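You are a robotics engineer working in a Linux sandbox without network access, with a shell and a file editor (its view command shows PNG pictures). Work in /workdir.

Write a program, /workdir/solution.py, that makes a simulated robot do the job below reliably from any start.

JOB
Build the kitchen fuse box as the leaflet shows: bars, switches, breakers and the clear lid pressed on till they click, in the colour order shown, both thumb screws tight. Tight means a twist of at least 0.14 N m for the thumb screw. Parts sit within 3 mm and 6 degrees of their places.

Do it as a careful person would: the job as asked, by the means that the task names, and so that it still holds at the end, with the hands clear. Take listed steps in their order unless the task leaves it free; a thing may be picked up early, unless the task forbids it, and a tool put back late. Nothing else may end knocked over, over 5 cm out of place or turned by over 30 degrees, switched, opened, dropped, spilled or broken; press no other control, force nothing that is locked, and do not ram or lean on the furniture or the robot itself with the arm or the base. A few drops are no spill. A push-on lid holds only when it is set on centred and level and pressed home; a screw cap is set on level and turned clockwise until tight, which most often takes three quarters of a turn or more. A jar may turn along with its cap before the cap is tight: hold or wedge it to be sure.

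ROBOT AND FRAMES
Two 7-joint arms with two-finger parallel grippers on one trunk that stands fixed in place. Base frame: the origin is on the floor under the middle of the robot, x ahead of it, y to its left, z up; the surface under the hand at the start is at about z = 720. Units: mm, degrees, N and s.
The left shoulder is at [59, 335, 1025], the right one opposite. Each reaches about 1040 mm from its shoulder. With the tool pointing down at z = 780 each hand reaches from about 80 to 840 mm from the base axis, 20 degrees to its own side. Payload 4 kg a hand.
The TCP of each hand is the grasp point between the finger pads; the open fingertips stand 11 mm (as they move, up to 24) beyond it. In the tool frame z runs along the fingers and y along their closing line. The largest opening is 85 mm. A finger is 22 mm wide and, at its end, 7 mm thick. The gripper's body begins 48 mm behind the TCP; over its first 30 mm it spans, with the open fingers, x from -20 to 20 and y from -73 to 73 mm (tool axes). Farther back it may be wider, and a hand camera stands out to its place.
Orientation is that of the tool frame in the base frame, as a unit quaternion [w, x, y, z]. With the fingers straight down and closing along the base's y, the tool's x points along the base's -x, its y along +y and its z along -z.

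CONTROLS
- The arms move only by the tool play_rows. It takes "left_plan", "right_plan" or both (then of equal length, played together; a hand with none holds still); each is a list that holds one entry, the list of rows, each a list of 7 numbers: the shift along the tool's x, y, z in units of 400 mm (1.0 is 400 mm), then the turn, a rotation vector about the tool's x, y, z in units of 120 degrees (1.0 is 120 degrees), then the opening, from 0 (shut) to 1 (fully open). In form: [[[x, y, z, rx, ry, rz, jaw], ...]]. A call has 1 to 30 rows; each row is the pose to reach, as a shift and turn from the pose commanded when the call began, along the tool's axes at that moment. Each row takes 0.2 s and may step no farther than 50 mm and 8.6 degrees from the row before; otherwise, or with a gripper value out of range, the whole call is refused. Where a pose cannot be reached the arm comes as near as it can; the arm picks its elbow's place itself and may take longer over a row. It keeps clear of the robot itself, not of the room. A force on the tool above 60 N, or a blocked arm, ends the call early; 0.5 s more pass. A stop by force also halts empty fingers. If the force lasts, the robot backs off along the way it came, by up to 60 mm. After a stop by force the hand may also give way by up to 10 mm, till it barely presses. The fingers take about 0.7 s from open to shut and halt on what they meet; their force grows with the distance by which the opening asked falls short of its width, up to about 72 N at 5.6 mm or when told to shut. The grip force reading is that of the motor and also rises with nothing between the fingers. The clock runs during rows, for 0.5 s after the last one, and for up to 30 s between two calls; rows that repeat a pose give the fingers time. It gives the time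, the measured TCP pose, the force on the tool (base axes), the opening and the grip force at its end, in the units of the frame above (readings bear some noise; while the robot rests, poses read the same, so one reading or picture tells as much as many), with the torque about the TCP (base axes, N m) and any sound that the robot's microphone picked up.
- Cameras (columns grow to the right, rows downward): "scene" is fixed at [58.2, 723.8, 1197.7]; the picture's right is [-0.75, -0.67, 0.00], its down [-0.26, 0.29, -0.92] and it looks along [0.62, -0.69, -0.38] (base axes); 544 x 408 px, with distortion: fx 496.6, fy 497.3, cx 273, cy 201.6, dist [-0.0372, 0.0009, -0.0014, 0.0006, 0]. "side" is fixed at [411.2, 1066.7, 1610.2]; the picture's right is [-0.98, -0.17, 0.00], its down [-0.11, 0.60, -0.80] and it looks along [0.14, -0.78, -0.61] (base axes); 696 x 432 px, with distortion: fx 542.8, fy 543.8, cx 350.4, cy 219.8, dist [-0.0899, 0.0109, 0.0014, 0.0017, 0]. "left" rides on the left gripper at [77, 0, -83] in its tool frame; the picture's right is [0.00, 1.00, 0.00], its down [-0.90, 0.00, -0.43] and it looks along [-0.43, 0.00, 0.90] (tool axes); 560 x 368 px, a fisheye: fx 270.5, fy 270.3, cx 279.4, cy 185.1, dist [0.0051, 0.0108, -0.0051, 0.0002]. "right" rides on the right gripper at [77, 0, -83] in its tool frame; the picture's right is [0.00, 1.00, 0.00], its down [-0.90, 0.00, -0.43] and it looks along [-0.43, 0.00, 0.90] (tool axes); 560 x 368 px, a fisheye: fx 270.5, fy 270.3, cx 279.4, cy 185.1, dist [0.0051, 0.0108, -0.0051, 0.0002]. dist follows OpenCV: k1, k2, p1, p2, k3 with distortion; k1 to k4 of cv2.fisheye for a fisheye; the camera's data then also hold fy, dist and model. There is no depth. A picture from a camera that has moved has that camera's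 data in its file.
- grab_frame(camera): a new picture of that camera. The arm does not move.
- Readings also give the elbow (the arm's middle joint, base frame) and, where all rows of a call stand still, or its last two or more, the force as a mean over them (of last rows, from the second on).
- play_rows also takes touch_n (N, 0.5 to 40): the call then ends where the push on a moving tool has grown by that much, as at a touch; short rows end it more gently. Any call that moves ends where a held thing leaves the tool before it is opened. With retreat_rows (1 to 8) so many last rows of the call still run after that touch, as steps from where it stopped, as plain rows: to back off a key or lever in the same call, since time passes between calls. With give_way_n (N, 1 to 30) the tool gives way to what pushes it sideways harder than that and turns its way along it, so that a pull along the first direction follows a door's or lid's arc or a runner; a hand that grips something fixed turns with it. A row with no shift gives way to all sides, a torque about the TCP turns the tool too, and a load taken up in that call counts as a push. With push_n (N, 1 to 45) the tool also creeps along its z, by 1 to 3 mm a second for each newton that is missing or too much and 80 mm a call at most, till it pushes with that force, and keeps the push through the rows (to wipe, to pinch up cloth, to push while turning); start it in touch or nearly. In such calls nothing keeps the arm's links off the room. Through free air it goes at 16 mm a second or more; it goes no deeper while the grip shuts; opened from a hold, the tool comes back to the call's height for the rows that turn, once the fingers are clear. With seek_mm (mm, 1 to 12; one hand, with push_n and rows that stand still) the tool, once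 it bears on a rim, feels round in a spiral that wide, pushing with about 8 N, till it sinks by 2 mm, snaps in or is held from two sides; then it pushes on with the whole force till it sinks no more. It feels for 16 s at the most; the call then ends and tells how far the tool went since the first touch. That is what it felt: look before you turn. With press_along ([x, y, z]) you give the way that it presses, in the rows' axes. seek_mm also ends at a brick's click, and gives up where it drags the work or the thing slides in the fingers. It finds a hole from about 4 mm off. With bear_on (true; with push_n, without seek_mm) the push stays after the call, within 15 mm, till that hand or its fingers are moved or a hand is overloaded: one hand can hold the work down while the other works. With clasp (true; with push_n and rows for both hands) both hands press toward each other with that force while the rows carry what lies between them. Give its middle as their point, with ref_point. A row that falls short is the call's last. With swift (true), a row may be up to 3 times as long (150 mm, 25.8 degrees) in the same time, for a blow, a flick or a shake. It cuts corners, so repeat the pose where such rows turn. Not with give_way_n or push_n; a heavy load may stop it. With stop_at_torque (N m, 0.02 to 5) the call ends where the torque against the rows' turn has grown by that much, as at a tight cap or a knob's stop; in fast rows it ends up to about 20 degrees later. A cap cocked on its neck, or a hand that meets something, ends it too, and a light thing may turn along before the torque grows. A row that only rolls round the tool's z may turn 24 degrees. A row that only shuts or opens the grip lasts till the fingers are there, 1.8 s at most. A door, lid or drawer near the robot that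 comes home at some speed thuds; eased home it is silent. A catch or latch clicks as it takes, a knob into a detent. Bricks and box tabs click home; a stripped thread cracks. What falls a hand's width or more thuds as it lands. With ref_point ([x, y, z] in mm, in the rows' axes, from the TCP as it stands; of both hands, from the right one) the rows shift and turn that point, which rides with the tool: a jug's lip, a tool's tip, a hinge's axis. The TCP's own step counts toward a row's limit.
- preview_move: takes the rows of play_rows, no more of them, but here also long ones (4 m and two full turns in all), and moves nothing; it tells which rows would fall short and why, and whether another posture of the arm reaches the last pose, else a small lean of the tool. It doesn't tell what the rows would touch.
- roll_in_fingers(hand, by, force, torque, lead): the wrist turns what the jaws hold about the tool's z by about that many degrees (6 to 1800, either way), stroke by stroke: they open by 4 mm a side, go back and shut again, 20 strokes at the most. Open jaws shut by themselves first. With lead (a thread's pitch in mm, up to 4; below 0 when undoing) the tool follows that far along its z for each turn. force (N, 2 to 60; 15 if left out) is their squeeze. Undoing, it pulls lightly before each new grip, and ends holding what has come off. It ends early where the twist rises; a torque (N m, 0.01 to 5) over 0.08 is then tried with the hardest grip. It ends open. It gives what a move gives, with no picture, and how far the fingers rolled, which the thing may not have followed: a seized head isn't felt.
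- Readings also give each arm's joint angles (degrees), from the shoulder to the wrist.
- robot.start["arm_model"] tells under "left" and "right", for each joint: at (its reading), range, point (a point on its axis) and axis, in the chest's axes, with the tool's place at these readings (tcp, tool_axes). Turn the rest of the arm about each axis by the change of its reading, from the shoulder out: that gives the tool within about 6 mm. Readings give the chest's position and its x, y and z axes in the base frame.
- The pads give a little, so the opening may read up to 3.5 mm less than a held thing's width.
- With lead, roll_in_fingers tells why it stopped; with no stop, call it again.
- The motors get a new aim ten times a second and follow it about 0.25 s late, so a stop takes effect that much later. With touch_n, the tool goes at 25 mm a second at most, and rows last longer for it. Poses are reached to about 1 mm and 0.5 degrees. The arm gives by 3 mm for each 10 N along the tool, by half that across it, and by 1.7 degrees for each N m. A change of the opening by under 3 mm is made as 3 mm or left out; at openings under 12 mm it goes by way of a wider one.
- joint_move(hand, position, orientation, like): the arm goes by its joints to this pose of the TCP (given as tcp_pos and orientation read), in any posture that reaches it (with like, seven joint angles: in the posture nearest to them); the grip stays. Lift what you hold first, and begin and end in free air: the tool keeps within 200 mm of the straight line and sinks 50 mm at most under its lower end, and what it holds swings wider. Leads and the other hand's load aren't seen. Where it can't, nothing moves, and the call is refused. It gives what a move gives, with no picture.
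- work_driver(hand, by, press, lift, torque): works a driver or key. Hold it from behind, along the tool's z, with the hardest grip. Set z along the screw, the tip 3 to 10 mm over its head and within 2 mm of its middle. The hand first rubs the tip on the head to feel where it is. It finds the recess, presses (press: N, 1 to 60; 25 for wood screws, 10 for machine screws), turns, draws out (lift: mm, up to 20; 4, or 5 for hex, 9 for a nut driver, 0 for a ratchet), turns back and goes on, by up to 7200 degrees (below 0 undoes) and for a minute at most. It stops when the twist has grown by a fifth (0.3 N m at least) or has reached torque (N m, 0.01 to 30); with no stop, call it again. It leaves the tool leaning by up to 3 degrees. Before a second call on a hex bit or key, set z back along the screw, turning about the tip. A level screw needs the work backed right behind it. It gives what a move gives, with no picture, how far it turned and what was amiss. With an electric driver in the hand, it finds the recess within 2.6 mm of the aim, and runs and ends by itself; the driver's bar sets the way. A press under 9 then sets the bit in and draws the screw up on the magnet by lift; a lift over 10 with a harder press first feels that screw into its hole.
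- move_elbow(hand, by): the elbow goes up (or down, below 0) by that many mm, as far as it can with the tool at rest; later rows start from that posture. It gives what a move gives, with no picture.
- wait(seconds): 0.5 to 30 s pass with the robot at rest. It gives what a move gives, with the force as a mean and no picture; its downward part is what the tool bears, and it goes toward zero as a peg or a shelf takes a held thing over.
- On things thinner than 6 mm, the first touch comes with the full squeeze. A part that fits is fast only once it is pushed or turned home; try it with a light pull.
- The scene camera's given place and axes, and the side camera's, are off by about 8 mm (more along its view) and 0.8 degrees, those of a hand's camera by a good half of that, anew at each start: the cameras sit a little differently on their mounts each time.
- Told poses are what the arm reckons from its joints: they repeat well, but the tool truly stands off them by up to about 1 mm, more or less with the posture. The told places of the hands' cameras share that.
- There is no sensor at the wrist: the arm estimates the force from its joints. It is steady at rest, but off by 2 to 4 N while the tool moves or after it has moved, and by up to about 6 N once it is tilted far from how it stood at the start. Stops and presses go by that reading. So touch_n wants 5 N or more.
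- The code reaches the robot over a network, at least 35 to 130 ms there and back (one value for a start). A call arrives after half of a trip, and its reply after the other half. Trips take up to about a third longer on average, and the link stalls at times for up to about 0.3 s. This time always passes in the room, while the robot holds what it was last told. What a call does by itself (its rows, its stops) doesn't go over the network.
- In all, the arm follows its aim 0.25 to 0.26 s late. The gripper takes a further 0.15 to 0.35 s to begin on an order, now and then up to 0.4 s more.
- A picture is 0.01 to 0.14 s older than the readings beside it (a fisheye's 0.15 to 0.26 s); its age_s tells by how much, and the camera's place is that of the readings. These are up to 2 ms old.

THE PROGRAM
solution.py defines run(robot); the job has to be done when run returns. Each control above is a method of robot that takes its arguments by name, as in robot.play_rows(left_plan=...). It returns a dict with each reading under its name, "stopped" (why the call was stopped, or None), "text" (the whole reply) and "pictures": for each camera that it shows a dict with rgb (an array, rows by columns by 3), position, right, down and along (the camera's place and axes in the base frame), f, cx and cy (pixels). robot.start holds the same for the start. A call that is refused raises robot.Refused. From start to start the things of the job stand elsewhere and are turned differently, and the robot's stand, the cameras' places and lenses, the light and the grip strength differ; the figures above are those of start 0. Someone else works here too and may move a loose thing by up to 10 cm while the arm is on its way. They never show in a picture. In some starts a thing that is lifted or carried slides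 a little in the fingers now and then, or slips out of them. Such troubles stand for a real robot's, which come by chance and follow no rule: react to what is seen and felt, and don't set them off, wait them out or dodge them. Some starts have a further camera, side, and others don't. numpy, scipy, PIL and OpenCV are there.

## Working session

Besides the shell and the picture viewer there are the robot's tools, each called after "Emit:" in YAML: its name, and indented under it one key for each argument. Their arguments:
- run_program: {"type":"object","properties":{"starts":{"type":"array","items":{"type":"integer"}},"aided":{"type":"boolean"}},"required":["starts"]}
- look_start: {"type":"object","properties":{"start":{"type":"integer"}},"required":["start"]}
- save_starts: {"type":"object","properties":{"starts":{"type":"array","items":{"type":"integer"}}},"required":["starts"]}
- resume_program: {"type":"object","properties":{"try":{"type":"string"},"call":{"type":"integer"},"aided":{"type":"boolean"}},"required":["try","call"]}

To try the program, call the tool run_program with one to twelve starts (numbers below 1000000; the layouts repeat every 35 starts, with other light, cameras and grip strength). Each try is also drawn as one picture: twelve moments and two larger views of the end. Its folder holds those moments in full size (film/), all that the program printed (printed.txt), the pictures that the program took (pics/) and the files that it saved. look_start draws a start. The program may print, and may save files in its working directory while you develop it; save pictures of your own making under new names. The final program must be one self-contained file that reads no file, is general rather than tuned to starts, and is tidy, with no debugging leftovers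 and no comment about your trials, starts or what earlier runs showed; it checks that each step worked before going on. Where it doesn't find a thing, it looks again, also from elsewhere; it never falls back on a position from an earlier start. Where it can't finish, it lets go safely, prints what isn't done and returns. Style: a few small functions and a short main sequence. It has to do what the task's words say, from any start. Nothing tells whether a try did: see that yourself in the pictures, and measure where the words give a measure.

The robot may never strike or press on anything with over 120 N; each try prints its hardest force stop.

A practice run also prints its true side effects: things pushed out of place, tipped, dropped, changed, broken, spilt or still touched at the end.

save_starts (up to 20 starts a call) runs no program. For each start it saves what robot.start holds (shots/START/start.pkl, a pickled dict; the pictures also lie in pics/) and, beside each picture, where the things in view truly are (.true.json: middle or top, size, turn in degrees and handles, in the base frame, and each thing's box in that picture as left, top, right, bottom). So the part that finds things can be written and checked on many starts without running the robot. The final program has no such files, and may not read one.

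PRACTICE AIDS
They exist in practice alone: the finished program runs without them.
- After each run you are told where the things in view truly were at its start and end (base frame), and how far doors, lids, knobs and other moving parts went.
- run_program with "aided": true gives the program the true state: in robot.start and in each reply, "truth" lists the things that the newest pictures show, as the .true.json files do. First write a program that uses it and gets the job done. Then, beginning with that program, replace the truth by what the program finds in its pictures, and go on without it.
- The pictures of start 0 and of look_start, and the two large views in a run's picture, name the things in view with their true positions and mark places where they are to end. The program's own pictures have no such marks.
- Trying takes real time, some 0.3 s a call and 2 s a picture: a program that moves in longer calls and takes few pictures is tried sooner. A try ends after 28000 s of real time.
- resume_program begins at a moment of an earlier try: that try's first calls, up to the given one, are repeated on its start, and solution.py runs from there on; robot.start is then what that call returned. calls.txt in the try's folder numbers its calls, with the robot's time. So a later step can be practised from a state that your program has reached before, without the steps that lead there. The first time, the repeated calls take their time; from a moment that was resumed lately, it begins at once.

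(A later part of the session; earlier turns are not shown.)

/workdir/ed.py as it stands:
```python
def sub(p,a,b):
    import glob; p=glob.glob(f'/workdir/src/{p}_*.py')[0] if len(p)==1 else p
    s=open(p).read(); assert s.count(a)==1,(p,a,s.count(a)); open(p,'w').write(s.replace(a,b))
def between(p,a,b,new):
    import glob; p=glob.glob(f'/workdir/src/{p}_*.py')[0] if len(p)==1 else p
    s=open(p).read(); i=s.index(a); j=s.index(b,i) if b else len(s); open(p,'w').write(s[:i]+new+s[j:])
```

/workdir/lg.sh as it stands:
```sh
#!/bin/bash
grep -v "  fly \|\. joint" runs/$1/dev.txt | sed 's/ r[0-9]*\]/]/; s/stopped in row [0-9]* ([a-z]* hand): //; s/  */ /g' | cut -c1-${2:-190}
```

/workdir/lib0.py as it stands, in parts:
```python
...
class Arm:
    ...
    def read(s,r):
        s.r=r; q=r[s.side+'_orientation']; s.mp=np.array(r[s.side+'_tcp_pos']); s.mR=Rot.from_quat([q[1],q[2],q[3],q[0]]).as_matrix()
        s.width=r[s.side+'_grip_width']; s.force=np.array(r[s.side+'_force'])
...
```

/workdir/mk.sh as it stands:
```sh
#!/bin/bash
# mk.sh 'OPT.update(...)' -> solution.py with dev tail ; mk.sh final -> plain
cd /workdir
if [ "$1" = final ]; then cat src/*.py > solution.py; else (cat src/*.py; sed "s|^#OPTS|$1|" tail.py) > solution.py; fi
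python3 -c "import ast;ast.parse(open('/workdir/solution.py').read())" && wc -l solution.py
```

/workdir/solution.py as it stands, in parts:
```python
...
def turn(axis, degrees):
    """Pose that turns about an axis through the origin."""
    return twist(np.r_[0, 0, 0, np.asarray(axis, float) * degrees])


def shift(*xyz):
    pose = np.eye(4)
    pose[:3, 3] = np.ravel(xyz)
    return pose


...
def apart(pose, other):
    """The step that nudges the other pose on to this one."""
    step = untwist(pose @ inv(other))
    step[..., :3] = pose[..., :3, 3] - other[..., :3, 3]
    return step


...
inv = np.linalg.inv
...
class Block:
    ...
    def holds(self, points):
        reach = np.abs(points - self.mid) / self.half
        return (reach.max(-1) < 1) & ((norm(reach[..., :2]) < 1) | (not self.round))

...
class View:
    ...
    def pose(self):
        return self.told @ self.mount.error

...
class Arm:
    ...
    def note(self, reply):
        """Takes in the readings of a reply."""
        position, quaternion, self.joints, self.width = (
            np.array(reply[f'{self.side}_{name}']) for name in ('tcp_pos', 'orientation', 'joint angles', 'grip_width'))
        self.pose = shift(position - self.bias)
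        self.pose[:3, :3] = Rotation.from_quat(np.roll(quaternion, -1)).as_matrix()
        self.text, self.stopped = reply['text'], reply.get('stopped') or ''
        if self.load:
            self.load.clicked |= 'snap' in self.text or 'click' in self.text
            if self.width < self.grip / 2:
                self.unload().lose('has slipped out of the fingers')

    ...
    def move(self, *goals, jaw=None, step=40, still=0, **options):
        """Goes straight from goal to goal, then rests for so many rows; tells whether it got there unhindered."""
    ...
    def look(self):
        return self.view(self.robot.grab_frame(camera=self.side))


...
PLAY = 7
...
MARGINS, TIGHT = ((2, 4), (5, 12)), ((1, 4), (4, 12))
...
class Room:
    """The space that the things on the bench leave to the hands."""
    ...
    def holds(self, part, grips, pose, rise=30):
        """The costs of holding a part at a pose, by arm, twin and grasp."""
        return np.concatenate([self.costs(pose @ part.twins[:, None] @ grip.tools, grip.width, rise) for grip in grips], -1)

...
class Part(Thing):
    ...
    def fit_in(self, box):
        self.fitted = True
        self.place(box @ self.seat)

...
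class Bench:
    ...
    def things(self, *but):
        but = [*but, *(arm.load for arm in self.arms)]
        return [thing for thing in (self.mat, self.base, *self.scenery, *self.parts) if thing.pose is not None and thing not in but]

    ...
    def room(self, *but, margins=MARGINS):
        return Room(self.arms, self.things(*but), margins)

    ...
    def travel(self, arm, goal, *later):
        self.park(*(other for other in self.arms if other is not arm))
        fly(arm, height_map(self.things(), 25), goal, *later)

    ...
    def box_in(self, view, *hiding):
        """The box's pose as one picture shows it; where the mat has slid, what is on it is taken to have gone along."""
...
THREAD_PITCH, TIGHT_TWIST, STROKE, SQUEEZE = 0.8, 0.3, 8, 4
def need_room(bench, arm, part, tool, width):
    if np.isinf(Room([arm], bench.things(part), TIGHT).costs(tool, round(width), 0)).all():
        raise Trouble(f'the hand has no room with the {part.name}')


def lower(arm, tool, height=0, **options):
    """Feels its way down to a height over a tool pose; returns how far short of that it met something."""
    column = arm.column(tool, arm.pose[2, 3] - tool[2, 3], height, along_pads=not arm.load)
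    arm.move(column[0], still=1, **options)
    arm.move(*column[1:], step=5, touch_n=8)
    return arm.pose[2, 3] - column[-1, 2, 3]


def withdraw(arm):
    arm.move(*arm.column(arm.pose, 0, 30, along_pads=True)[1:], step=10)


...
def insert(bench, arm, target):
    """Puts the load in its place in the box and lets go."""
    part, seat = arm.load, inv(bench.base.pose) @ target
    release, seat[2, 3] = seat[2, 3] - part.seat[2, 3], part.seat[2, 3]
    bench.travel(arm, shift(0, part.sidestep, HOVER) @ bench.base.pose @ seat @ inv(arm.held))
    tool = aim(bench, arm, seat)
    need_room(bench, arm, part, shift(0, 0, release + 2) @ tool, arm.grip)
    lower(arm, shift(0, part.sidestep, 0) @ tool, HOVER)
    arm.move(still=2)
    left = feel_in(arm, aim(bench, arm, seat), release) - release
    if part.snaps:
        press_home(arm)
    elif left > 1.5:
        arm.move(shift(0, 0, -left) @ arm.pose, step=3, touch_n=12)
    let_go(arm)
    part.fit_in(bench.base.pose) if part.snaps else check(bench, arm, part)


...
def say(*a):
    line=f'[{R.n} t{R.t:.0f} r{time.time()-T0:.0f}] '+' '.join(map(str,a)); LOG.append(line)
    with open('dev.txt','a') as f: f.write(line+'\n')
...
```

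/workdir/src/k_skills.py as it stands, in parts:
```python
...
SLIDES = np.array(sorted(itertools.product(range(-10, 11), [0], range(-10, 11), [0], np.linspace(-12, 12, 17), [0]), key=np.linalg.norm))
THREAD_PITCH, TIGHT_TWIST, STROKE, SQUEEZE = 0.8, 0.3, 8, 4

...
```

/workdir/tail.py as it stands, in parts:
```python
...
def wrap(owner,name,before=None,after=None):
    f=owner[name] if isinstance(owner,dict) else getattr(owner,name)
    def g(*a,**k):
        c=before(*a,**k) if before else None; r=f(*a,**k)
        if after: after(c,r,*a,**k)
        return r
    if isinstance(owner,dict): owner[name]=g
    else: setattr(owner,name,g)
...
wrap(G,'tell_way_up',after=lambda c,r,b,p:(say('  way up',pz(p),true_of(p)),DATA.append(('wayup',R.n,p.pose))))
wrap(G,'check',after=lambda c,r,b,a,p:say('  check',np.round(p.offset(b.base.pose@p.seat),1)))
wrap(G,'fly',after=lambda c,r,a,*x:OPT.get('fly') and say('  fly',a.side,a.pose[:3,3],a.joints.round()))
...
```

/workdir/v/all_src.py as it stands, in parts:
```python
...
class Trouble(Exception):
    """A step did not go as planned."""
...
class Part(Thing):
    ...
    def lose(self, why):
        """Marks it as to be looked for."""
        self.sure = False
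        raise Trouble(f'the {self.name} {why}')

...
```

```bash
cd /workdir; cat src/a_*.py src/c_*.py
```

```text
"""Builds the kitchen fuse box from its kit, finding every part with the two hand cameras."""
import collections
import functools
import itertools

import cv2
import numpy as np
from scipy.linalg import block_diag
from scipy.spatial.transform import Rotation

# ---------------------------------------------------------------- poses (4 x 4, mm and degrees)

X, Y, Z = np.eye(3)
SAME, BOTH = np.eye(4), (1, -1)
CORNERS = np.array(list(itertools.product(BOTH, repeat=3)))


def turn(axis, degrees):
    """Pose that turns about an axis through the origin."""
    return twist(np.r_[0, 0, 0, np.asarray(axis, float) * degrees])


def shift(*xyz):
    pose = np.eye(4)
    pose[:3, 3] = np.ravel(xyz)
    return pose


def twist(steps):
    """Poses from shifts and rotation vectors, six numbers each."""
    steps = np.asarray(steps, float)
    poses = np.broadcast_to(np.eye(4), steps.shape[:-1] + (4, 4)).copy()
    poses[..., :3, :3] = Rotation.from_rotvec(steps[..., 3:], degrees=True).as_matrix()
    poses[..., :3, 3] = steps[..., :3]
    return poses


def untwist(pose):
    return np.concatenate([pose[..., :3, 3], Rotation.from_matrix(pose[..., :3, :3]).as_rotvec(degrees=True)], -1)


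def nudge(pose, steps):
    """The pose shifted along, and turned on the spot about, the base axes."""
    moves = twist(steps)
    out = moves @ pose
    out[..., :3, 3] = pose[..., :3, 3] + moves[..., :3, 3]
    return out


def apart(pose, other):
    """The step that nudges the other pose on to this one."""
    step = untwist(pose @ inv(other))
    step[..., :3] = pose[..., :3, 3] - other[..., :3, 3]
    return step


def carry(pose, points):
    return points @ np.swapaxes(pose[..., :3, :3], -1, -2) + pose[..., None, :3, 3]


def unit(vectors):
    return vectors / (norm(vectors)[..., None] + 1e-9)


def norm(vectors):
    return np.sqrt((vectors * vectors).sum(-1))


inv = np.linalg.inv


# ---------------------------------------------------------------- shapes

class Block:
    """A coloured cuboid, or the upright cylinder within it."""

    def __init__(self, colour, x, y, z, round_=False):
        spans = np.array([(-s / 2, s / 2) if np.isscalar(s) else sorted(s) for s in (x, y, z)], float)
        self.colour, self.round = colour, round_
        self.mid, self.half = spans.mean(1), (spans[:, 1] - spans[:, 0]) / 2

    def shifted(self, offset):
        return Block(self.colour, *np.c_[self.mid + offset - self.half, self.mid + offset + self.half], self.round)

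    def holds(self, points):
        reach = np.abs(points - self.mid) / self.half
        return (reach.max(-1) < 1) & ((norm(reach[..., :2]) < 1) | (not self.round))

    def ring(self, count):
        angles = np.arange(count) * 2 * np.pi / count
        return np.c_[np.cos(angles), np.sin(angles), 0 * angles]

    def edges(self, step):
        """Points on the edges, each with the normals of the two faces that meet there."""
        if self.round:
            radius, ring = self.half[0], self.ring(24)
            for out, up in itertools.product(self.ring(max(8, int(6.3 * radius / step))), (Z, -Z)):
                yield self.mid + out * radius + up * self.half, up, out
            for a, b in zip(ring, np.roll(ring, 1, 0)):
                for along in spread(self.half[2], step):
                    yield self.mid + unit(a + b) * radius + along * Z, a, b
            return
        for axis, a, b in ((X, Y, Z), (Y, Z, X), (Z, X, Y)):
            for s, t, along in itertools.product((1, -1), (1, -1), spread(self.half @ axis, step)):
                yield self.mid + (s * a + t * b) * self.half + along * axis, s * a, t * b

    def faces(self, step):
        """Points on the faces, with their normals."""
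        for axis, a, b in ((X, Y, Z), (Y, Z, X), (Z, X, Y))[2 * self.round:]:
            for s, u, v in itertools.product((1, -1), spread(self.half @ a, step), spread(self.half @ b, step)):
                if not self.round or np.hypot(u, v) < self.half[0]:
                    yield self.mid + s * axis * self.half + u * a + v * b, s * axis
        if self.round:
            for out, up in itertools.product(self.ring(max(6, int(6.3 * self.half[0] / step))), spread(self.half[2], step)):
                yield self.mid + out * self.half[0] + up * Z, out


def spread(half, step):
    """Evenly spread places along a stretch; none on one that is very short."""
    count = max(1, round(2 * half / step)) if half > 0.6 else 0
    return ((np.arange(count) + 0.5) / max(count, 1) * 2 - 1) * half


def disc(colour, x, y, radius, z):
    return Block(colour, (x - radius, x + radius), (y - radius, y + radius), z, True)


class Shape:
    """A union of blocks, with points along the edges and over the faces that show."""

    def __init__(self, blocks, step=4.0):
        self.blocks, self.step = blocks, step
        self.mids, self.halves = np.array([b.mid for b in blocks]), np.array([b.half for b in blocks])
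        self.cores = self.halves * [(0.8, 0.8, 1) if b.round else (1, 1, 1) for b in blocks]
        self.low, self.high = (self.mids - self.halves).min(0), (self.mids + self.halves).max(0)
        self.centre = (self.low + self.high) / 2
        self.corners = (self.mids[:, None] + self.halves[:, None] * CORNERS).reshape(-1, 3)
        if not step:
            return
        edges, faces = [], []
        for index, block in enumerate(blocks):
            at, a, b = np.array(list(block.edges(step))).transpose(1, 0, 2)
            over_a, over_b, beyond = (self.colour_at(at + 0.05 * d, block) for d in (a - b, b - a, a + b))
            thin = (block.half[2] < 0.6) & (a[:, 2] + b[:, 2] < 0)
            shows = (over_a != block.colour) & (over_b != block.colour) & ((over_a == '') | (over_b == '')) & ~thin
            edges.append(np.c_[at, a, b, np.full(len(at), index)][shows])
            at, out = np.array(list(block.faces(step * 1.3))).transpose(1, 0, 2)
            faces.append(np.c_[at, out, np.full(len(at), index)][self.colour_at(at + 0.05 * out, block) == ''])
        edges, faces = np.vstack(edges), np.vstack(faces)
        self.edge, self.edge_a, self.edge_b, self.edge_block = edges[:, :3], edges[:, 3:6], edges[:, 6:9], edges[:, 9].astype(int)
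        self.edge_along = unit(np.cross(self.edge_a, self.edge_b))
        self.edge_group = 3 * self.edge_block + np.abs(self.edge_along).argmax(1)
        self.face, self.face_out, self.face_block = faces[:, :3], faces[:, 3:6], faces[:, 6].astype(int)
        colours = np.array([b.colour for b in blocks])
        self.edge_colour, self.face_colour = colours[self.edge_block], colours[self.face_block]
        self.pieces = {c: Shape([b for b in blocks if b.colour == c], 0) for c in dict.fromkeys(colours)}

    def colour_at(self, points, skip):
        colours = np.full(len(points), '', object)
        for block in self.blocks:
            if block is not skip:
                colours[block.holds(points)] = block.colour
        return colours

    def hides(self, pose, eye, points):
        """Which of the points the shape hides from the eye."""
        origin = (eye - pose[:3, 3]) @ pose[:3, :3]
        slopes = 1 / ((points - eye) @ pose[:3, :3] + 1e-9)
        hidden = crosses(slopes, self.centre[None] - origin, (self.high - self.low)[None] / 2)
        if hidden.any():
            thick = self.cores.min(1) > 0.3
            hidden[hidden] = crosses(slopes[hidden], self.mids[thick] - origin, self.cores[thick] - 0.15)
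        return hidden


def crosses(slopes, mids, halves):
    """Which sight lines from the origin pass through any of the cuboids."""
    enter, leave = 0.0, 0.998
    for slope, mid, half in zip(slopes.T[..., None], mids.T, halves.T):
        enter, leave = np.maximum(enter, mid * slope - half * np.abs(slope)), np.minimum(leave, mid * slope + half * np.abs(slope))
    return (enter < leave).any(-1)


# ---------------------------------------------------------------- pictures and model fits

FREE, LEVEL = (10, 10, 10, 10, 10, 10), (10, 10, 10, 0.05, 0.05, 10)
WOBBLE, STEADY = np.repeat([0.4, 0.1], 3), np.repeat([0.02, 0.005], 3)
TONES = np.array([[1, 0, 1 / 3], [-1, -1, 1 / 3], [0, 1, 1 / 3]])
CAMERA = shift(77, 0, -83) @ turn(Y, -25.5) @ turn(Z, 90)


class Mount:
    """The correction from a hand camera's told place to its true one, and the colour that it shows for white."""

    def __init__(self):
        self.error, self.white = SAME, np.array([142, 136, 127])


class View:
    """One picture of a hand camera."""

    def __init__(self, picture, mount, opening):
        self.rgb, self.mount, self.opening = picture['rgb'].astype(np.float32), mount, opening
        self.focal, self.centre = np.array([picture['f'], picture['fy']]), np.array([picture['cx'], picture['cy']])
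        self.dist, self.told = np.array(picture['dist']), camera_pose(picture)
        self.tool = self.told @ inv(CAMERA)

    @property
    def pose(self):
        return self.told @ self.mount.error

    @property
    def hand(self):
        return hand_shape(round(self.opening)), self.tool

    def project(self, points):
        pose = self.pose
        local = (points - pose[:3, 3]) @ pose[:3, :3]
        off_axis = np.hypot(local[..., 0], local[..., 1]) + 1e-6
        angle = np.arctan2(off_axis, local[..., 2])
        scale = angle * np.polyval([*self.dist[::-1], 1], angle * angle) / off_axis
        return local[..., :2] * scale[..., None] * self.focal + self.centre

    def tones(self, points):
        """Red against green, blue against green and lightness, as logarithms, where the points fall."""
        return np.log((sample(self.rgb, self.project(points)) + 4) / (self.mount.white + 4)) @ TONES

    def inside(self, pixels, margin=3):
        size = np.array(self.rgb.shape[1::-1])
        return (pixels > margin).all(-1) & (pixels < size - margin).all(-1) & (norm(pixels - self.centre) < 285 - margin)


def camera_pose(picture):
    pose = shift(picture['position'])
    pose[:3, :3] = Rotation.from_matrix(np.array([picture[k] for k in ('right', 'down', 'along')]).T).as_matrix()
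    return pose


def sample(image, pixels):
    """Values of an image between its pixels."""
    flat = np.zeros((pixels.size // 2000 + 1, 1000, 2), np.float32)
    flat.ravel()[:pixels.size] = pixels.ravel()
    values = cv2.remap(image, flat, None, cv2.INTER_LINEAR, borderMode=cv2.BORDER_REPLICATE)
    return values.reshape((-1,) + image.shape[2:])[:pixels.size // 2].reshape(pixels.shape[:-1] + image.shape[2:])


def unhidden(view, points, keep, things):
    """Those of the kept points that are in the picture and behind none of the things."""
    keep = np.flatnonzero(keep)
    keep = keep[view.inside(view.project(points[keep]))]
    for shape, pose in [*things, view.hand]:
        keep = keep[~shape.hides(pose, view.pose[:3, 3], points[keep])]
    return keep


def seen_edges(view, shape, pose, others):
    """Indices of the shape's edge points that the view shows."""
    points = carry(pose, shape.edge)
    sight = unit((view.pose[:3, 3] - points) @ pose[:3, :3])
    a, b = (sight * shape.edge_a).sum(1), (sight * shape.edge_b).sum(1)
    smooth = (shape.edge_a * shape.edge_b).sum(1) > 0.5
    return unhidden(view, points, np.where(smooth, a * b < 0, np.maximum(a, b) > 0), [(shape, pose), *others])


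def trace(view, points, along, reach):
    """For points on model edges: pixels across to the picture's edge, its strength, and pixels per mm of shift."""
    pixels = view.project(points)
    slopes = np.stack([view.project(points + 0.1 * axis) - pixels for axis in (X, Y, Z)], -1) * 10
    tangent = unit((slopes @ along[..., None])[..., 0])
    normal = tangent[:, ::-1] * (1, -1)
    offsets = np.arange(-np.ceil(1.6 * reach) - 1.5, np.ceil(1.6 * reach) + 1.6, 0.5)
    line = pixels[:, None] + offsets[:, None] * normal[:, None]
    profile = sum(sample(view.rgb, line + k * tangent[:, None]) for k in (-1.5, 0, 1.5)) / 3
    contrast = norm(profile[:, 2:] - profile[:, :-2]) / np.sqrt(profile[:, 1:-1].mean(-1) / 120 + 0.1)
    offsets, before, here, after = offsets[2:-2], contrast[:, :-2], contrast[:, 1:-1], contrast[:, 2:]
    merit = np.sqrt(here) * ((here >= before) & (here >= after)) * np.exp(-0.5 * (offsets / reach) ** 2)
    if reach < 1.5:
        across, lengthwise = (d @ pixels.T - (d * pixels).sum(1)[:, None] for d in (normal, tangent))
        rival = (np.abs(lengthwise) < 4) & (np.abs(tangent @ tangent.T) > 0.9) & (np.abs(across) > 0.7)
        for side in BOTH:
            merit *= side * offsets <= np.where(rival & (side * across > 0), side * across / 2, 99).min(1)[:, None]
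    best = np.arange(len(points)), merit.argmax(1)
    fine = (before - after)[best] / (2 * (before + after - 2 * here)[best] - 1e-6)
    strength = here[best] * (merit[best] > 0)
    return offsets[best[1]] + 0.5 * fine.clip(-1, 1), strength ** 2 / (strength ** 2 + 100), (normal[:, None] @ slopes)[:, 0]


def edge_marks(view, shape, poses, others=()):
    """For poses near the first: how sharply the picture shows the shape's edges, its outline above all, as a logarithm."""
    seen = seen_edges(view, shape, poses[0], others)
    points, sight = carry(poses, shape.edge[seen]), carry(inv(poses[0]), view.pose[None, :3, 3]) - shape.edge[seen]
    pixels = view.project(points)
    across = unit(view.project(points + shape.edge_along[seen] @ poses[0, :3, :3].T) - pixels)[..., ::-1] * (0.8, -0.8)
    one, other = sample(view.rgb, pixels + across), sample(view.rgb, pixels - across)
    contrast = norm(one - other) / np.sqrt((one + other).mean(-1) / 240 + 0.1)
    inner = (sight * shape.edge_a[seen]).sum(1) * (sight * shape.edge_b[seen]).sum(1) > 0
    groups = 2 * shape.edge_group[seen] + inner
    groups = np.unique(groups)[:, None] == groups
    sizes, floors = groups.sum(1), np.where(groups @ inner, 0.6, 0.1)
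    return np.log(contrast / (contrast + 15) @ groups.T / sizes + floors) @ np.sqrt(sizes) / np.sqrt(sizes).sum().clip(1)


def leverage(slopes, points, pivot):
    """Pixels that each point moves for a small twist in the pivot's frame."""
    return np.c_[slopes @ pivot[:3, :3], np.radians(np.cross(points - pivot[:3, 3], slopes)) @ pivot[:3, :3]]


def twisted(pose, pivot, step):
    return pivot @ twist(step) @ inv(pivot) @ pose


def strict_mean(shares, weights):
    """A mean that counts a share near zero heavily."""
    return float(np.exp(np.average(np.log(np.maximum(shares, 0) + 0.08), weights=weights + 1e-9)) - 0.08)


def fit(shape, guess, views, others=(), slack=FREE, pivot=None, reaches=(3, 2, 1.2, 0.8), wobble=WOBBLE, remount=0.0):
    """Lays the shape's edges on those in the pictures; returns its pose and the share of its edges that were met.

    slack is the guess's uncertainty in the pivot's frame and wobble that of each camera place.
    With remount, the error that all pictures of one camera share is put into its mount.
    """
    pivot, count = guess if pivot is None else pivot, len(views)
    same = np.array([[a.mount is b.mount for a in views] for b in views], float)
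    doubt = np.kron(same, np.diag(remount * np.repeat([25, 0.25], 3))) + np.kron(np.eye(count), np.diag(wobble ** 2))
    prior = block_diag(np.diag(1 / np.square(slack)), inv(doubt))
    steps, seen = np.zeros((count + 1, 6)), [None] * count
    for stage, reach in enumerate(reaches):
        pose, rows, gaps, strengths, groups = twisted(guess, pivot, steps[0]), [], [], [], []
        for k, view in enumerate(views):
            place = twisted(pose, view.pose, -steps[k + 1])
            if stage % 2 == 0:
                seen[k] = seen_edges(view, shape, place, others)
            if len(seen[k]) > 3:
                points = carry(place, shape.edge[seen[k]])
                gap, strength, slopes = trace(view, points, shape.edge_along[seen[k]] @ place[:3, :3].T, reach)
                row = np.zeros((len(points), count + 1, 6))
                row[:, 0], row[:, k + 1] = leverage(slopes, points, pivot), -leverage(slopes, points, view.pose)
                rows.append(row.reshape(len(points), -1)), gaps.append(gap), strengths.append(strength)
                groups.append(shape.edge_group[seen[k]])
        if not rows:
            return guess, 0.0
        rows, gaps, strengths = np.vstack(rows), np.concatenate(gaps), np.concatenate(strengths)
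        step = np.zeros(steps.size)
        for _ in range(4):
            weighted = rows.T * strengths / (1 + (2 * (gaps - rows @ step) / reach) ** 2) / reach
            step = np.linalg.solve(weighted @ rows + prior, weighted @ gaps - prior @ steps.ravel())
        steps += step.reshape(-1, 6)
    for mount in {view.mount for view in views} if remount else ():
        mount.error = mount.error @ twist(steps[1:][[view.mount is mount for view in views]].mean(0))
    groups, met = np.concatenate(groups), strengths * np.exp(-((gaps - rows @ step) / 0.8) ** 2)
    sizes = np.bincount(groups)
    return twisted(guess, pivot, steps[0]), strict_mean(np.bincount(groups, met) / sizes.clip(1), np.sqrt(sizes))
```

```bash
cd /workdir; cp -r src src_ctx8; cat ed.py; cat > e9.py <<'E'
from ed import *
sub('e',"""        position, quaternion, self.joints, self.width = (
            np.array(reply[f'{self.side}_{name}']) for name in ('tcp_pos', 'orientation', 'joint angles', 'grip_width'))""",
"""        position, quaternion, self.joints, self.width, self.force, self.torque = (
            np.array(reply[f'{self.side}_{name}']) for name in ('tcp_pos', 'orientation', 'joint angles', 'grip_width', 'force', 'ft_torque'))""")
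sub('k',"""    if np.isinf(Room([arm], bench.things(part), TIGHT).costs(tool, round(width), 0)).all():
""","""    nearby = np.array([shift(x, y, 2) @ tool for x, y in itertools.product((-2, 0, 2), repeat=2)])
    if np.isinf(Room([arm], bench.things(part), TIGHT).costs(nearby, round(width), 0)).all():
""")
sub('k',"need_room(bench, arm, part, shift(0, 0, release + 2) @ tool, arm.grip)","need_room(bench, arm, part, shift(0, 0, release) @ bench.base.pose @ seat @ inv(arm.held), arm.grip)")
E
python3 e9.py
cat > exp_t.py <<'E'

def twist_about(arm, point):
    return arm.torque[2] + np.cross(arm.pose[:3, 3] - point, arm.force)[2] / 1000

def tighten(bench, screw):
    grip, count = screw.grips[0], len(screw.twins)
    costs = bench.room(screw).holds(screw, [grip], bench.base.pose @ screw.seat, 40)
    costs = np.max([np.roll(costs, k, 1) for k in range(STROKE)], 0) + grip.costs
    arm, twin, grasp = np.unravel_index(costs.argmin(), costs.shape)
    arm, angles = bench.arms[arm], (twin - np.arange(STROKE)) * 360 / count
    stroke = np.array([shift(0, 0, THREAD_PITCH * (angle - angles[-1]) / 360) @ screw.seat @ turn(Z, angle) @ grip.tools[grasp] for angle in angles])
    bench.travel(arm, shift(0, 0, 45) @ bench.base.pose @ stroke[0], *bench.base.pose @ stroke)
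    box=bench.box_in(arm.look()); stroke = box @ stroke; axis=(box@screw.seat)[:3,3]
    say('stroke lean',lean(stroke[0]),'tool in screw',grip.tools[grasp][:3,3],'axis',axis)
    lower(arm, stroke[0], jaw=grip.width + PLAY + 2)
    for k,sq in enumerate([4]*30+[5]*4+[19.8]*4+[4]*2):
        arm.move(arm.pose, *stroke[1:], jaw=grip.width - sq, swift=True, still=1)
        t1,f1,m1,p1,g=twist_about(arm,axis),arm.force,arm.torque,arm.pose.copy(),R.last[arm.side+'_grasp_force']
        arm.move(jaw=grip.width + PLAY + 2, still=1)
        say(f'STROKE {k} sq{sq} g{g} twist {t1-twist_about(arm,axis):.2f} raw {t1:.2f} dF',f1-arm.force,'dM',np.round(m1-arm.torque,2).tolist(),'moved',np.round(apart(p1,arm.pose),1))
        arm.move(*stroke[::-1][1:], swift=True)
    withdraw(arm)
    arm.look()
    screw.fit_in(bench.base.pose)
E
./mk.sh "OPT.update(only=(17,),patience=1,go_on=1,resume=('019_start38',290))"; cat exp_t.py >> solution.py; python3 -c "import ast;ast.parse(open('solution.py').read())"
```

```text
def sub(p,a,b):
    import glob; p=glob.glob(f'/workdir/src/{p}_*.py')[0] if len(p)==1 else p
    s=open(p).read(); assert s.count(a)==1,(p,a,s.count(a)); open(p,'w').write(s.replace(a,b))
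def between(p,a,b,new):
    import glob; p=glob.glob(f'/workdir/src/{p}_*.py')[0] if len(p)==1 else p
    s=open(p).read(); i=s.index(a); j=s.index(b,i) if b else len(s); open(p,'w').write(s[:i]+new+s[j:])
1772 solution.py
```

Emit:
resume_program:
  try: "019_start38"
  call: 290

```text
start 38: the program ran to its end; ended at 986 s after 140 calls; force stops 0; side effects: none; picture: runs/020_start38/film.png
truly, at the start (base frame, mm): cable grommet middle [493.0, 65.0, 725.0], turned 45.0 degrees; cable grommet middle [540.0, -4.0, 746.0], turned -90.0 degrees; cable grommet middle [540.0, -68.0, 746.0], turned -90.0 degrees; busbar middle [592.0, -20.0, 743.0], turned -90.0 degrees; fuse box cover middle [707.0, 243.0, 749.0], turned -90.0 degrees; blue neutral bar middle [541.0, -257.0, 739.0], turned 27.0 degrees; green earth bar middle [539.0, -345.0, 739.0], turned -2.0 degrees; main switch middle [755.0, -225.0, 770.0], turned -90.0 degrees; earth leakage switch middle [642.0, -361.0, 750.0], turned -74.0 degrees; purple breaker middle [755.0, -415.0, 770.0], turned -90.0 degrees; blue breaker middle [653.0, -215.0, 770.0], turned -90.0 degrees; black breaker middle [755.0, -325.0, 770.0], turned -90.0 degrees; black breaker middle [653.0, -285.0, 770.0], turned -90.0 degrees; orange breaker middle [653.0, -415.0, 770.0], turned -90.0 degrees; green breaker middle [755.0, -280.0, 770.0], turned -90.0 degrees; blank module middle [506.0, -423.0, 737.0], turned -180.0 degrees
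truly, at the end (base frame, mm): cable grommet middle [493.0, 65.0, 725.0], turned 45.0 degrees; cable grommet middle [539.0, -3.0, 746.0], turned -90.0 degrees; cable grommet middle [539.0, -67.0, 746.0], turned -90.0 degrees; busbar middle [591.0, -19.0, 743.0], turned -90.0 degrees; fuse box cover middle [706.0, -38.0, 789.0], turned -90.0 degrees; blue neutral bar middle [540.0, -257.0, 739.0], turned 27.0 degrees; green earth bar middle [539.0, -344.0, 739.0], turned -2.0 degrees; main switch middle [754.0, -224.0, 770.0], turned -90.0 degrees; earth leakage switch middle [642.0, -360.0, 750.0], turned -74.0 degrees; purple breaker middle [755.0, -414.0, 770.0], turned -90.0 degrees; blue breaker middle [652.0, -214.0, 770.0], turned -90.0 degrees; black breaker middle [755.0, -324.0, 770.0], turned -90.0 degrees; black breaker middle [653.0, -284.0, 770.0], turned -90.0 degrees; orange breaker middle [653.0, -414.0, 770.0], turned -90.0 degrees; green breaker middle [755.0, -279.0, 770.0], turned -90.0 degrees; blank module middle [505.0, -423.0, 737.0], turned -180.0 degrees
Not done: grommet, grommet, grommet, blue bar, green bar, busbar, main switch, earth leakage switch, purple breaker, blue breaker, black breaker, black breaker, orange breaker, green breaker, blank module, thumb screw, clear lid
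calls 137 pics 2 t 986.0 real 1352 cpu 10
```

```bash
cd /workdir; ls runs | tail -3; ./lg.sh 020_start38 200 | grep -v "play_" | cut -c1-200
```

```text
019_start38
019_start58
020_start38
[8 t643] box [0.21, 2.04, -1.62, -0.05, 0.01, 0.2] [0.48, 0.49]
[8 t643] stroke lean 30 tool in screw [ 0. -4.1 44.6] axis [770.9 66.2 774.4]
[12 t652] STROKE 0 sq4 g23.5 twist 0.12 raw -0.27 dF [-3.2 -3.4 0.3] dM [0.15, -0.23, 0.1] moved [-0.3 -1.3 -0.2 0. 0. -0. ]
[15 t660] STROKE 1 sq4 g23.5 twist -0.01 raw -0.31 dF [ 2.1 -4.4 0.3] dM [0.07, 0.13, -0.02] moved [ 0. 0. -0.1 -0. 0. 0.2]
[18 t668] STROKE 2 sq4 g23.6 twist 0.04 raw -0.04 dF [ 1.1 -4.4 -0.1] dM [-0.02, 0.06, 0.03] moved [-1.1 -3.3 0.3 -0.4 -0.3 -0.3]
[21 t676] STROKE 3 sq4 g23.6 twist 0.01 raw -0.23 dF [-0.2 -3.9 0.2] dM [0.02, 0.03, 0.0] moved [ 0. -0.1 -0.1 0.1 -0. 0.2]
[24 t684] STROKE 4 sq4 g23.7 twist -0.00 raw -0.18 dF [ 2.4 -4.8 0.1] dM [-0.13, 0.0, -0.01] moved [ 0.1 0.1 0.2 0.1 -0.1 0. ]
[27 t692] STROKE 5 sq4 g23.5 twist 0.01 raw -0.11 dF [ 2.6 -5.4 -0.1] dM [-0.03, 0.02, 0.0] moved [ 0. 0. 0.1 0. -0.2 -0.1]
[30 t700] STROKE 6 sq4 g23.6 twist -0.01 raw -0.34 dF [ 4.9 -6.7 0. ] dM [-0.01, 0.01, -0.02] moved [ 0. 0.1 0. -0. -0. -0. ]
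[33 t708] STROKE 7 sq4 g18.9 twist 0.01 raw -0.27 dF [ 2.3 -5.6 0.1] dM [-0.03, -0.02, 0.0] moved [ 0. 0. 0. -0.1 -0.1 0. ]
[36 t718] STROKE 8 sq4 g23.8 twist 0.01 raw -0.25 dF [ 1.2 -5.1 -0.4] dM [0.09, -0.02, 0.0] moved [-0.7 0.9 -0.9 -0.1 0.1 0.1]
[39 t727] STROKE 9 sq4 g23.1 twist 0.01 raw -0.17 dF [ 2.6 -5.6 0.1] dM [0.0, -0.06, 0.0] moved [0. 0.1 0. 0. 0. 0.1]
[42 t735] STROKE 10 sq4 g23.8 twist 0.03 raw -0.27 dF [ 0.1 -4.8 0. ] dM [-0.04, -0.05, 0.02] moved [ 0. 0. -0.1 -0.1 0.1 -0. ]
[45 t743] STROKE 11 sq4 g23.6 twist 0.03 raw -0.16 dF [ 2.7 -5.8 0. ] dM [-0.05, -0.03, 0.02] moved [0. 0.1 0. 0. 0. 0. ]
[48 t751] STROKE 12 sq4 g23.5 twist -0.03 raw -0.30 dF [ 1.2 -5.2 0. ] dM [-0.17, 0.02, -0.04] moved [ 0. 0. 0.1 -0. -0. -0. ]
[51 t759] STROKE 13 sq4 g21.3 twist 0.02 raw -0.17 dF [ 1.1 -5.8 0. ] dM [0.02, -0.03, 0.01] moved [-0.1 0. 0. -0. 0.2 -0. ]
[54 t767] STROKE 14 sq4 g23.6 twist 0.02 raw -0.13 dF [ 2. -5.5 0.1] dM [-0.11, -0.03, 0.01] moved [0. 0. 0. 0. 0. 0.]
[57 t775] STROKE 15 sq4 g18.3 twist 0.01 raw -0.38 dF [ 1.6 -6.1 0.6] dM [0.0, -0.04, 0.0] moved [0. 0. 0.1 0.2 0. 0.1]
[60 t783] STROKE 16 sq4 g18.5 twist -0.03 raw -0.43 dF [ 1. -5.3 0.1] dM [-0.1, 0.06, -0.04] moved [ 0. 0.1 0. -0.1 -0.1 0. ]
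[63 t790] STROKE 17 sq4 g23.8 twist 0.05 raw -0.18 dF [-0.1 -2. 0.8] dM [-0.17, 0.06, 0.05] moved [-0.7 -4.2 0.1 -0.5 -0.3 -0.1]
[66 t799] STROKE 18 sq4 g23.7 twist -0.00 raw -0.41 dF [-1.3 -2.4 -2.9] dM [0.11, 0.01, -0.01] moved [-0.2 -0.1 -0.2 0.1 0.2 0.2]
[69 t808] STROKE 19 sq4 g23.4 twist -0.02 raw -0.19 dF [-0.2 -4.2 0.8] dM [0.01, 0.06, -0.03] moved [ 0. 0. 0. -0. -0.1 0.1]
[72 t817] STROKE 20 sq4 g23.8 twist 0.02 raw -0.30 dF [ 1.7 -6. 0. ] dM [-0.06, -0.08, 0.01] moved [ 0. 0. 0. -0.1 -0.1 0.1]
[75 t825] STROKE 21 sq4 g17.8 twist -0.01 raw -0.13 dF [-0.3 -4.6 1.1] dM [-0.01, -0.02, -0.02] moved [ 0. 0. 0.1 -0. -0. -0.1]
[78 t833] STROKE 22 sq4 g21.0 twist -0.00 raw -0.21 dF [ 0.5 -5. -0.1] dM [0.01, -0.2, -0.01] moved [ 0. 0. 0. -0. -0. 0.]
[81 t841] STROKE 23 sq4 g19.2 twist -0.00 raw -0.03 dF [ 0.4 -4.4 1. ] dM [-0.12, 0.05, -0.01] moved [ 0. 0.1 0. 0. -0. 0. ]
[84 t849] STROKE 24 sq4 g23.2 twist -0.00 raw -0.34 dF [ 0.5 -4.4 0. ] dM [-0.05, 0.0, -0.01] moved [ 0. 0. 0. -0. 0. 0.]
[87 t857] STROKE 25 sq4 g21.9 twist 0.04 raw -0.30 dF [-1.2 -2.7 1.7] dM [-0.13, 0.18, 0.04] moved [-1.9 -4.2 0.7 -0.3 -0.1 -0.4]
[90 t864] STROKE 26 sq4 g24.0 twist 0.06 raw -0.27 dF [-1.3 -3.1 1. ] dM [-0.04, -0.05, 0.05] moved [-1. -3. 1. -0.5 -0.2 -0.4]
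[93 t872] STROKE 27 sq4 g24.2 twist -0.02 raw -0.07 dF [-3.8 -1.9 0. ] dM [0.07, -0.01, -0.03] moved [-0.2 0. -0.1 0.1 0.1 0.1]
[96 t881] STROKE 28 sq4 g23.2 twist 0.09 raw -0.17 dF [-1.8 -4.6 -0.2] dM [-0.04, 0.03, 0.08] moved [-0.1 0. -0.2 0.1 0.1 0.1]
[99 t888] STROKE 29 sq4 g23.4 twist 0.09 raw -0.21 dF [-2.6 -1.8 0. ] dM [-0.11, -0.08, 0.08] moved [-1.4 -1.9 0.1 -0.3 0.4 0. ]
[102 t896] STROKE 30 sq5 g30.2 twist 0.27 raw -0.05 dF [-1.9 -3.1 0.3] dM [-0.03, 0.01, 0.26] moved [-0.9 -2.4 1. -0. 0. 0.2]
[105 t904] STROKE 31 sq5 g30.2 twist 0.23 raw -0.02 dF [-3.3 -2. 0.8] dM [-0.23, -0.38, 0.21] moved [-1.1 -3.3 2.6 -0.1 -0.1 -0.2]
[108 t912] STROKE 32 sq5 g29.4 twist 0.03 raw -0.16 dF [ 0. -3.7 0.1] dM [-0.04, 0.12, 0.02] moved [-0.9 -3.3 2.5 -0.4 -0.1 0. ]
[111 t921] STROKE 33 sq5 g29.4 twist 0.26 raw -0.13 dF [-2.3 -2.6 0.1] dM [0.03, -0.15, 0.25] moved [-1.5 -2. 0.8 -0. -0. -0. ]
[114 t930] STROKE 34 sq19.8 g62.3 twist 0.22 raw -0.09 dF [ 0.2 -5.4 -0.3] dM [0.0, 0.12, 0.21] moved [ 0. 0.1 -0.2 -0.1 -0. 0.2]
[117 t938] STROKE 35 sq19.8 g61.5 twist 0.24 raw -0.22 dF [ 1.7 -6.2 0.6] dM [-0.15, 0.17, 0.23] moved [ 0. 0.1 0. 0.1 -0. 0.1]
[120 t946] STROKE 36 sq19.8 g61.9 twist 0.22 raw -0.03 dF [ 2.7 -7. -0.1] dM [-0.02, -0.06, 0.2] moved [ 0. 0. 0. 0.1 0.1 -0. ]
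[123 t954] STROKE 37 sq19.8 g61.2 twist 0.22 raw -0.07 dF [ 0.6 -6.6 1.3] dM [-0.07, 0.12, 0.21] moved [0. 0.1 0. 0.2 0. 0. ]
[126 t962] STROKE 38 sq4 g23.9 twist 0.18 raw -0.11 dF [-2.3 -1.7 -0.5] dM [-0.03, 0.07, 0.17] moved [-1.6 -0.6 -1.2 0. 0. 0. ]
[129 t970] STROKE 39 sq4 g24.2 twist -0.02 raw -0.17 dF [-1.1 -3.4 0.7] dM [0.03, 0.14, -0.03] moved [-1.4 -2.2 0.8 -0. -0. -0. ]
[132 t974] FITTED thumb screw
[137 t986] Not done: grommet, grommet, grommet, blue bar, green bar, busbar, main switch, earth leakage switch, purple breaker, blue breaker, black breaker, black breaker, orange breaker, green breake
```

```bash
cd /workdir; grep -c "crack" runs/020_start38/dev.txt; cat > e10.py <<'E'
from ed import *
sub('k',"THREAD_PITCH, TIGHT_TWIST, STROKE, SQUEEZE = 0.8, 0.3, 8, 4","THREAD_PITCH, TIGHT_TWIST, STROKE, SQUEEZE = 0.8, 0.16, 8, 7")
between('k','def tighten(bench, screw):',None,'''def turn_knob(arm, stroke, axis, width):
    """One stroke and back; returns the force and the twist that the knob put up at its end, as they go when the fingers open."""
    arm.move(arm.pose, *stroke[1:], jaw=width - SQUEEZE, still=1, swift=True)
    force, torque, gripped = arm.force, arm.torque, arm.width > width - 3
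    arm.move(jaw=width + PLAY + 2, still=1)
    arm.move(*stroke[-2::-1], swift=True)
    force, torque = force - arm.force, torque - arm.torque
    return gripped, force, torque[2] + np.cross(stroke[-1, :3, 3] - axis, force)[2] / 1000


def tighten(bench, screw):
    """Turns a screw that stands in its hole down, stroke by stroke, until it has twice put up the twist of a tight one."""
    grip, count = screw.grips[0], len(screw.twins)
    costs = bench.room(screw).holds(screw, [grip], bench.base.pose @ screw.seat, 40)
    costs = np.max([np.roll(costs, k, 1) for k in range(STROKE)], 0) + grip.costs
    if not np.isfinite(costs).any():
        raise Trouble('there is no room to turn the screw')
    arm, twin, grasp = np.unravel_index(costs.argmin(), costs.shape)
    arm, angles = bench.arms[arm], (twin - np.arange(STROKE)) * 360 / count
    stroke = np.array([shift(0, 0, THREAD_PITCH * (angle - angles[-1]) / 360) @ screw.seat @ turn(Z, angle) @ grip.tools[grasp] for angle in angles])
    bench.travel(arm, shift(0, 0, 45) @ bench.base.pose @ stroke[0], *bench.base.pose @ stroke)
    box, firm = bench.box_in(arm.look()), 0
    free = lower(arm, box @ stroke[0], jaw=grip.width + PLAY + 2) < 3
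    for _ in range(45 if free else 0):
        gripped, force, twist_ = turn_knob(arm, box @ stroke, (box @ screw.seat)[:3, 3], grip.width)
        box, firm = shift(0.15 * force * (1, 1, 0)) @ box, firm + (twist_ > TIGHT_TWIST)
        if firm == 2 or not gripped:
            break
    withdraw(arm)
    if firm < 2:
        screw.lose('does not get tight')
    screw.fit_in(bench.base.pose)
''')
sub('k','''    arm.move(jaw=width + PLAY + 2, still=1)
    arm.move(*stroke[-2::-1], swift=True)
    force, torque = force - arm.force, torque - arm.torque
''','''    arm.move(jaw=width + PLAY + 2, still=1)
    force, torque = force - arm.force, torque - arm.torque
    arm.move(*stroke[-2::-1], swift=True)
''')
sub('tail.py',"wrap(G,'check',","wrap(G,'turn_knob',after=lambda c,r,a,*x:say(f'  knob {r[2]:.2f}',r[1],r[0]))\nwrap(G,'check',")
E
python3 e10.py; sed -i 's/twist_/twisting/g' src/k_skills.py; cat mock.py | head -60; ./mk.sh "OPT.update(patience=4,go_on=1)"; OMP_NUM_THREADS=1 timeout 500 python3 mock.py 1 2>&1 | tail -5
```

```text
0
exec(open('/workdir/dev.py').read())
class Refused(Exception): pass
class Mock:
    Refused=Refused
    def __init__(s,k):
        s.start=pickle.load(open(f'shots/{k}/start.pkl','rb')); s.r=dict(s.start); s.t=0; s.n=0; s.thing=0; s.kin={d:Kinematics(s.start,d) for d in('left','right')}; s.pose={}; s.swings=0; s.strokes=0
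        for d in s.kin:
            T=shift(s.r[d+'_tcp_pos']); T[:3,:3]=Rotation.from_quat(np.roll(s.r[d+'_orientation'],-1)).as_matrix(); s.pose[d]=T
    def put(s,d,T,like=None):
        s.pose[d]=T; s.r[d+'_tcp_pos']=T[:3,3].tolist(); s.r[d+'_orientation']=np.roll(Rotation.from_matrix(T[:3,:3]).as_quat(),1).tolist()
        J=s.kin[d].postures(T)[0]; old=np.array(s.r[d+'_joint angles'] if like is None else like); j=J[np.abs(J-old).sum(1).argmin()]; s.r[d+'_joint angles']=j
        if like is None and np.abs(j-old).max()>90: print('   joint jump',old.round(),j.round())
        if norm(s.kin[d].line(T))>736: print('   span',norm(s.kin[d].line(T)))
    def play_rows(s,**kw):
        d='left' if 'left_plan' in kw else 'right'; rows=np.array(kw[d+'_plan'][0]); s.n+=1; assert len(rows)<=30
        P=np.r_[[s.pose[d]],s.pose[d]@twist(rows[:,:6]*np.repeat([400,120],3))]; st=apart(P[1:],P[:-1])
        assert norm(st[:,:3]).max()<50 and norm(st[:,3:]).max()<8.6*(1+2*bool(kw.get('swift'))),st
        for T in P[1:]: s.put(d,T)
        w=max(rows[-1,6]*85,s.thing if d==s.side else 0); s.t+=.6+np.maximum(.2,norm(st[:,:3])/25*('touch_n' in kw)).sum()+.8*(len(rows)==1 and w!=s.r[d+'_grip_width']); s.r[d+'_grip_width']=w
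        s.r['text']='heard: snap' if 'push_n' in kw else ''; s.r['stopped']=None
        if 'stop_at_torque' in kw:
            s.strokes+=1
            if s.strokes%24 in(0,22,23): s.put(d,P[1],s.r[d+'_joint angles']); s.r['stopped']='torque'
        return dict(s.r)
    side='left'
    def joint_move(s,hand,position,orientation,like):
        T=shift(position); T[:3,:3]=Rotation.from_quat(np.roll(orientation,-1)).as_matrix(); s.put(hand,T,like); s.t+=2.5; s.swings+=1; s.r['text']=''; return dict(s.r)
    def grab_frame(s,camera):
        p=dict(s.start['pictures'][camera]); C=s.pose[camera]@CAMERA; p.update(position=C[:3,3],right=C[:3,0],down=C[:3,1],along=C[:3,2]); s.pics=getattr(s,'pics',0)+1; return dict(pictures={camera:p})
def survey_(b):
    box,poses=pickle.load(open(f'v/det{K}.pkl','rb')); box=shift(box[0,3],box[1,3],732); list(b.overview((0,0,0))); [list(b.peer(a,box[:3,3],270,CALIBRATION)) for a in b.arms[::-1]]; print('survey',M.t,M.swings)
    b.mat.place(box); b.base.place(box); b.scenery=[Thing('leaflet',LEAFLET,poses[-2]),Thing('s',SURROUNDINGS,box)]
    for p,pose in zip(b.parts,poses): p.place(laid_flat(p.shape,pose)); p.sure=pose[2,2]>.9
Bench.survey=survey_
def search_(b,p):
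    arm=min(b.arms,key=lambda arm:norm(arm.kinematics.shoulder-p.middle)); list(b.peer(arm,p.middle,185,ALL_ROUND)); p.sure=True
Bench.search=search_
Bench.sight=lambda b,p,v,g,*s:p.place(g[0])
Bench.box_in=lambda b,v,*h:b.base.pose
look_at_load=lambda a:a.look()
_pick=pick; _t=tighten
def pick(b,p,h): M.thing,M.side,M.fresh=h.width,h.arm.side,False; print('  hop',p.name,h.arm.side,round(M.t),M.swings) if V else 0; _pick(b,p,h)
def tighten(b,p):
    M.fresh=True; M.thing=19.8; tr=b.travel
    def travel(a,*g): M.side=a.side; tr(a,*g)
    b.travel=travel; _t(b,p); del b.travel
V=len(sys.argv)==2
for K in map(int,sys.argv[1:]):
    M=Mock(K); t=time.time(); run(M); print(K,'sim',round(M.t),'calls',M.n,'pics',M.pics,'swings',M.swings,'cpu',round(time.time()-t),flush=True)
1780 solution.py
Trouble: the thumb screw does not get tight
Trouble: the thumb screw does not get tight
Trouble: the thumb screw does not get tight
Not done: thumb screw, thumb screw, clear lid
1 sim 3700 calls 1872 pics 130 swings 27 cpu 85
```

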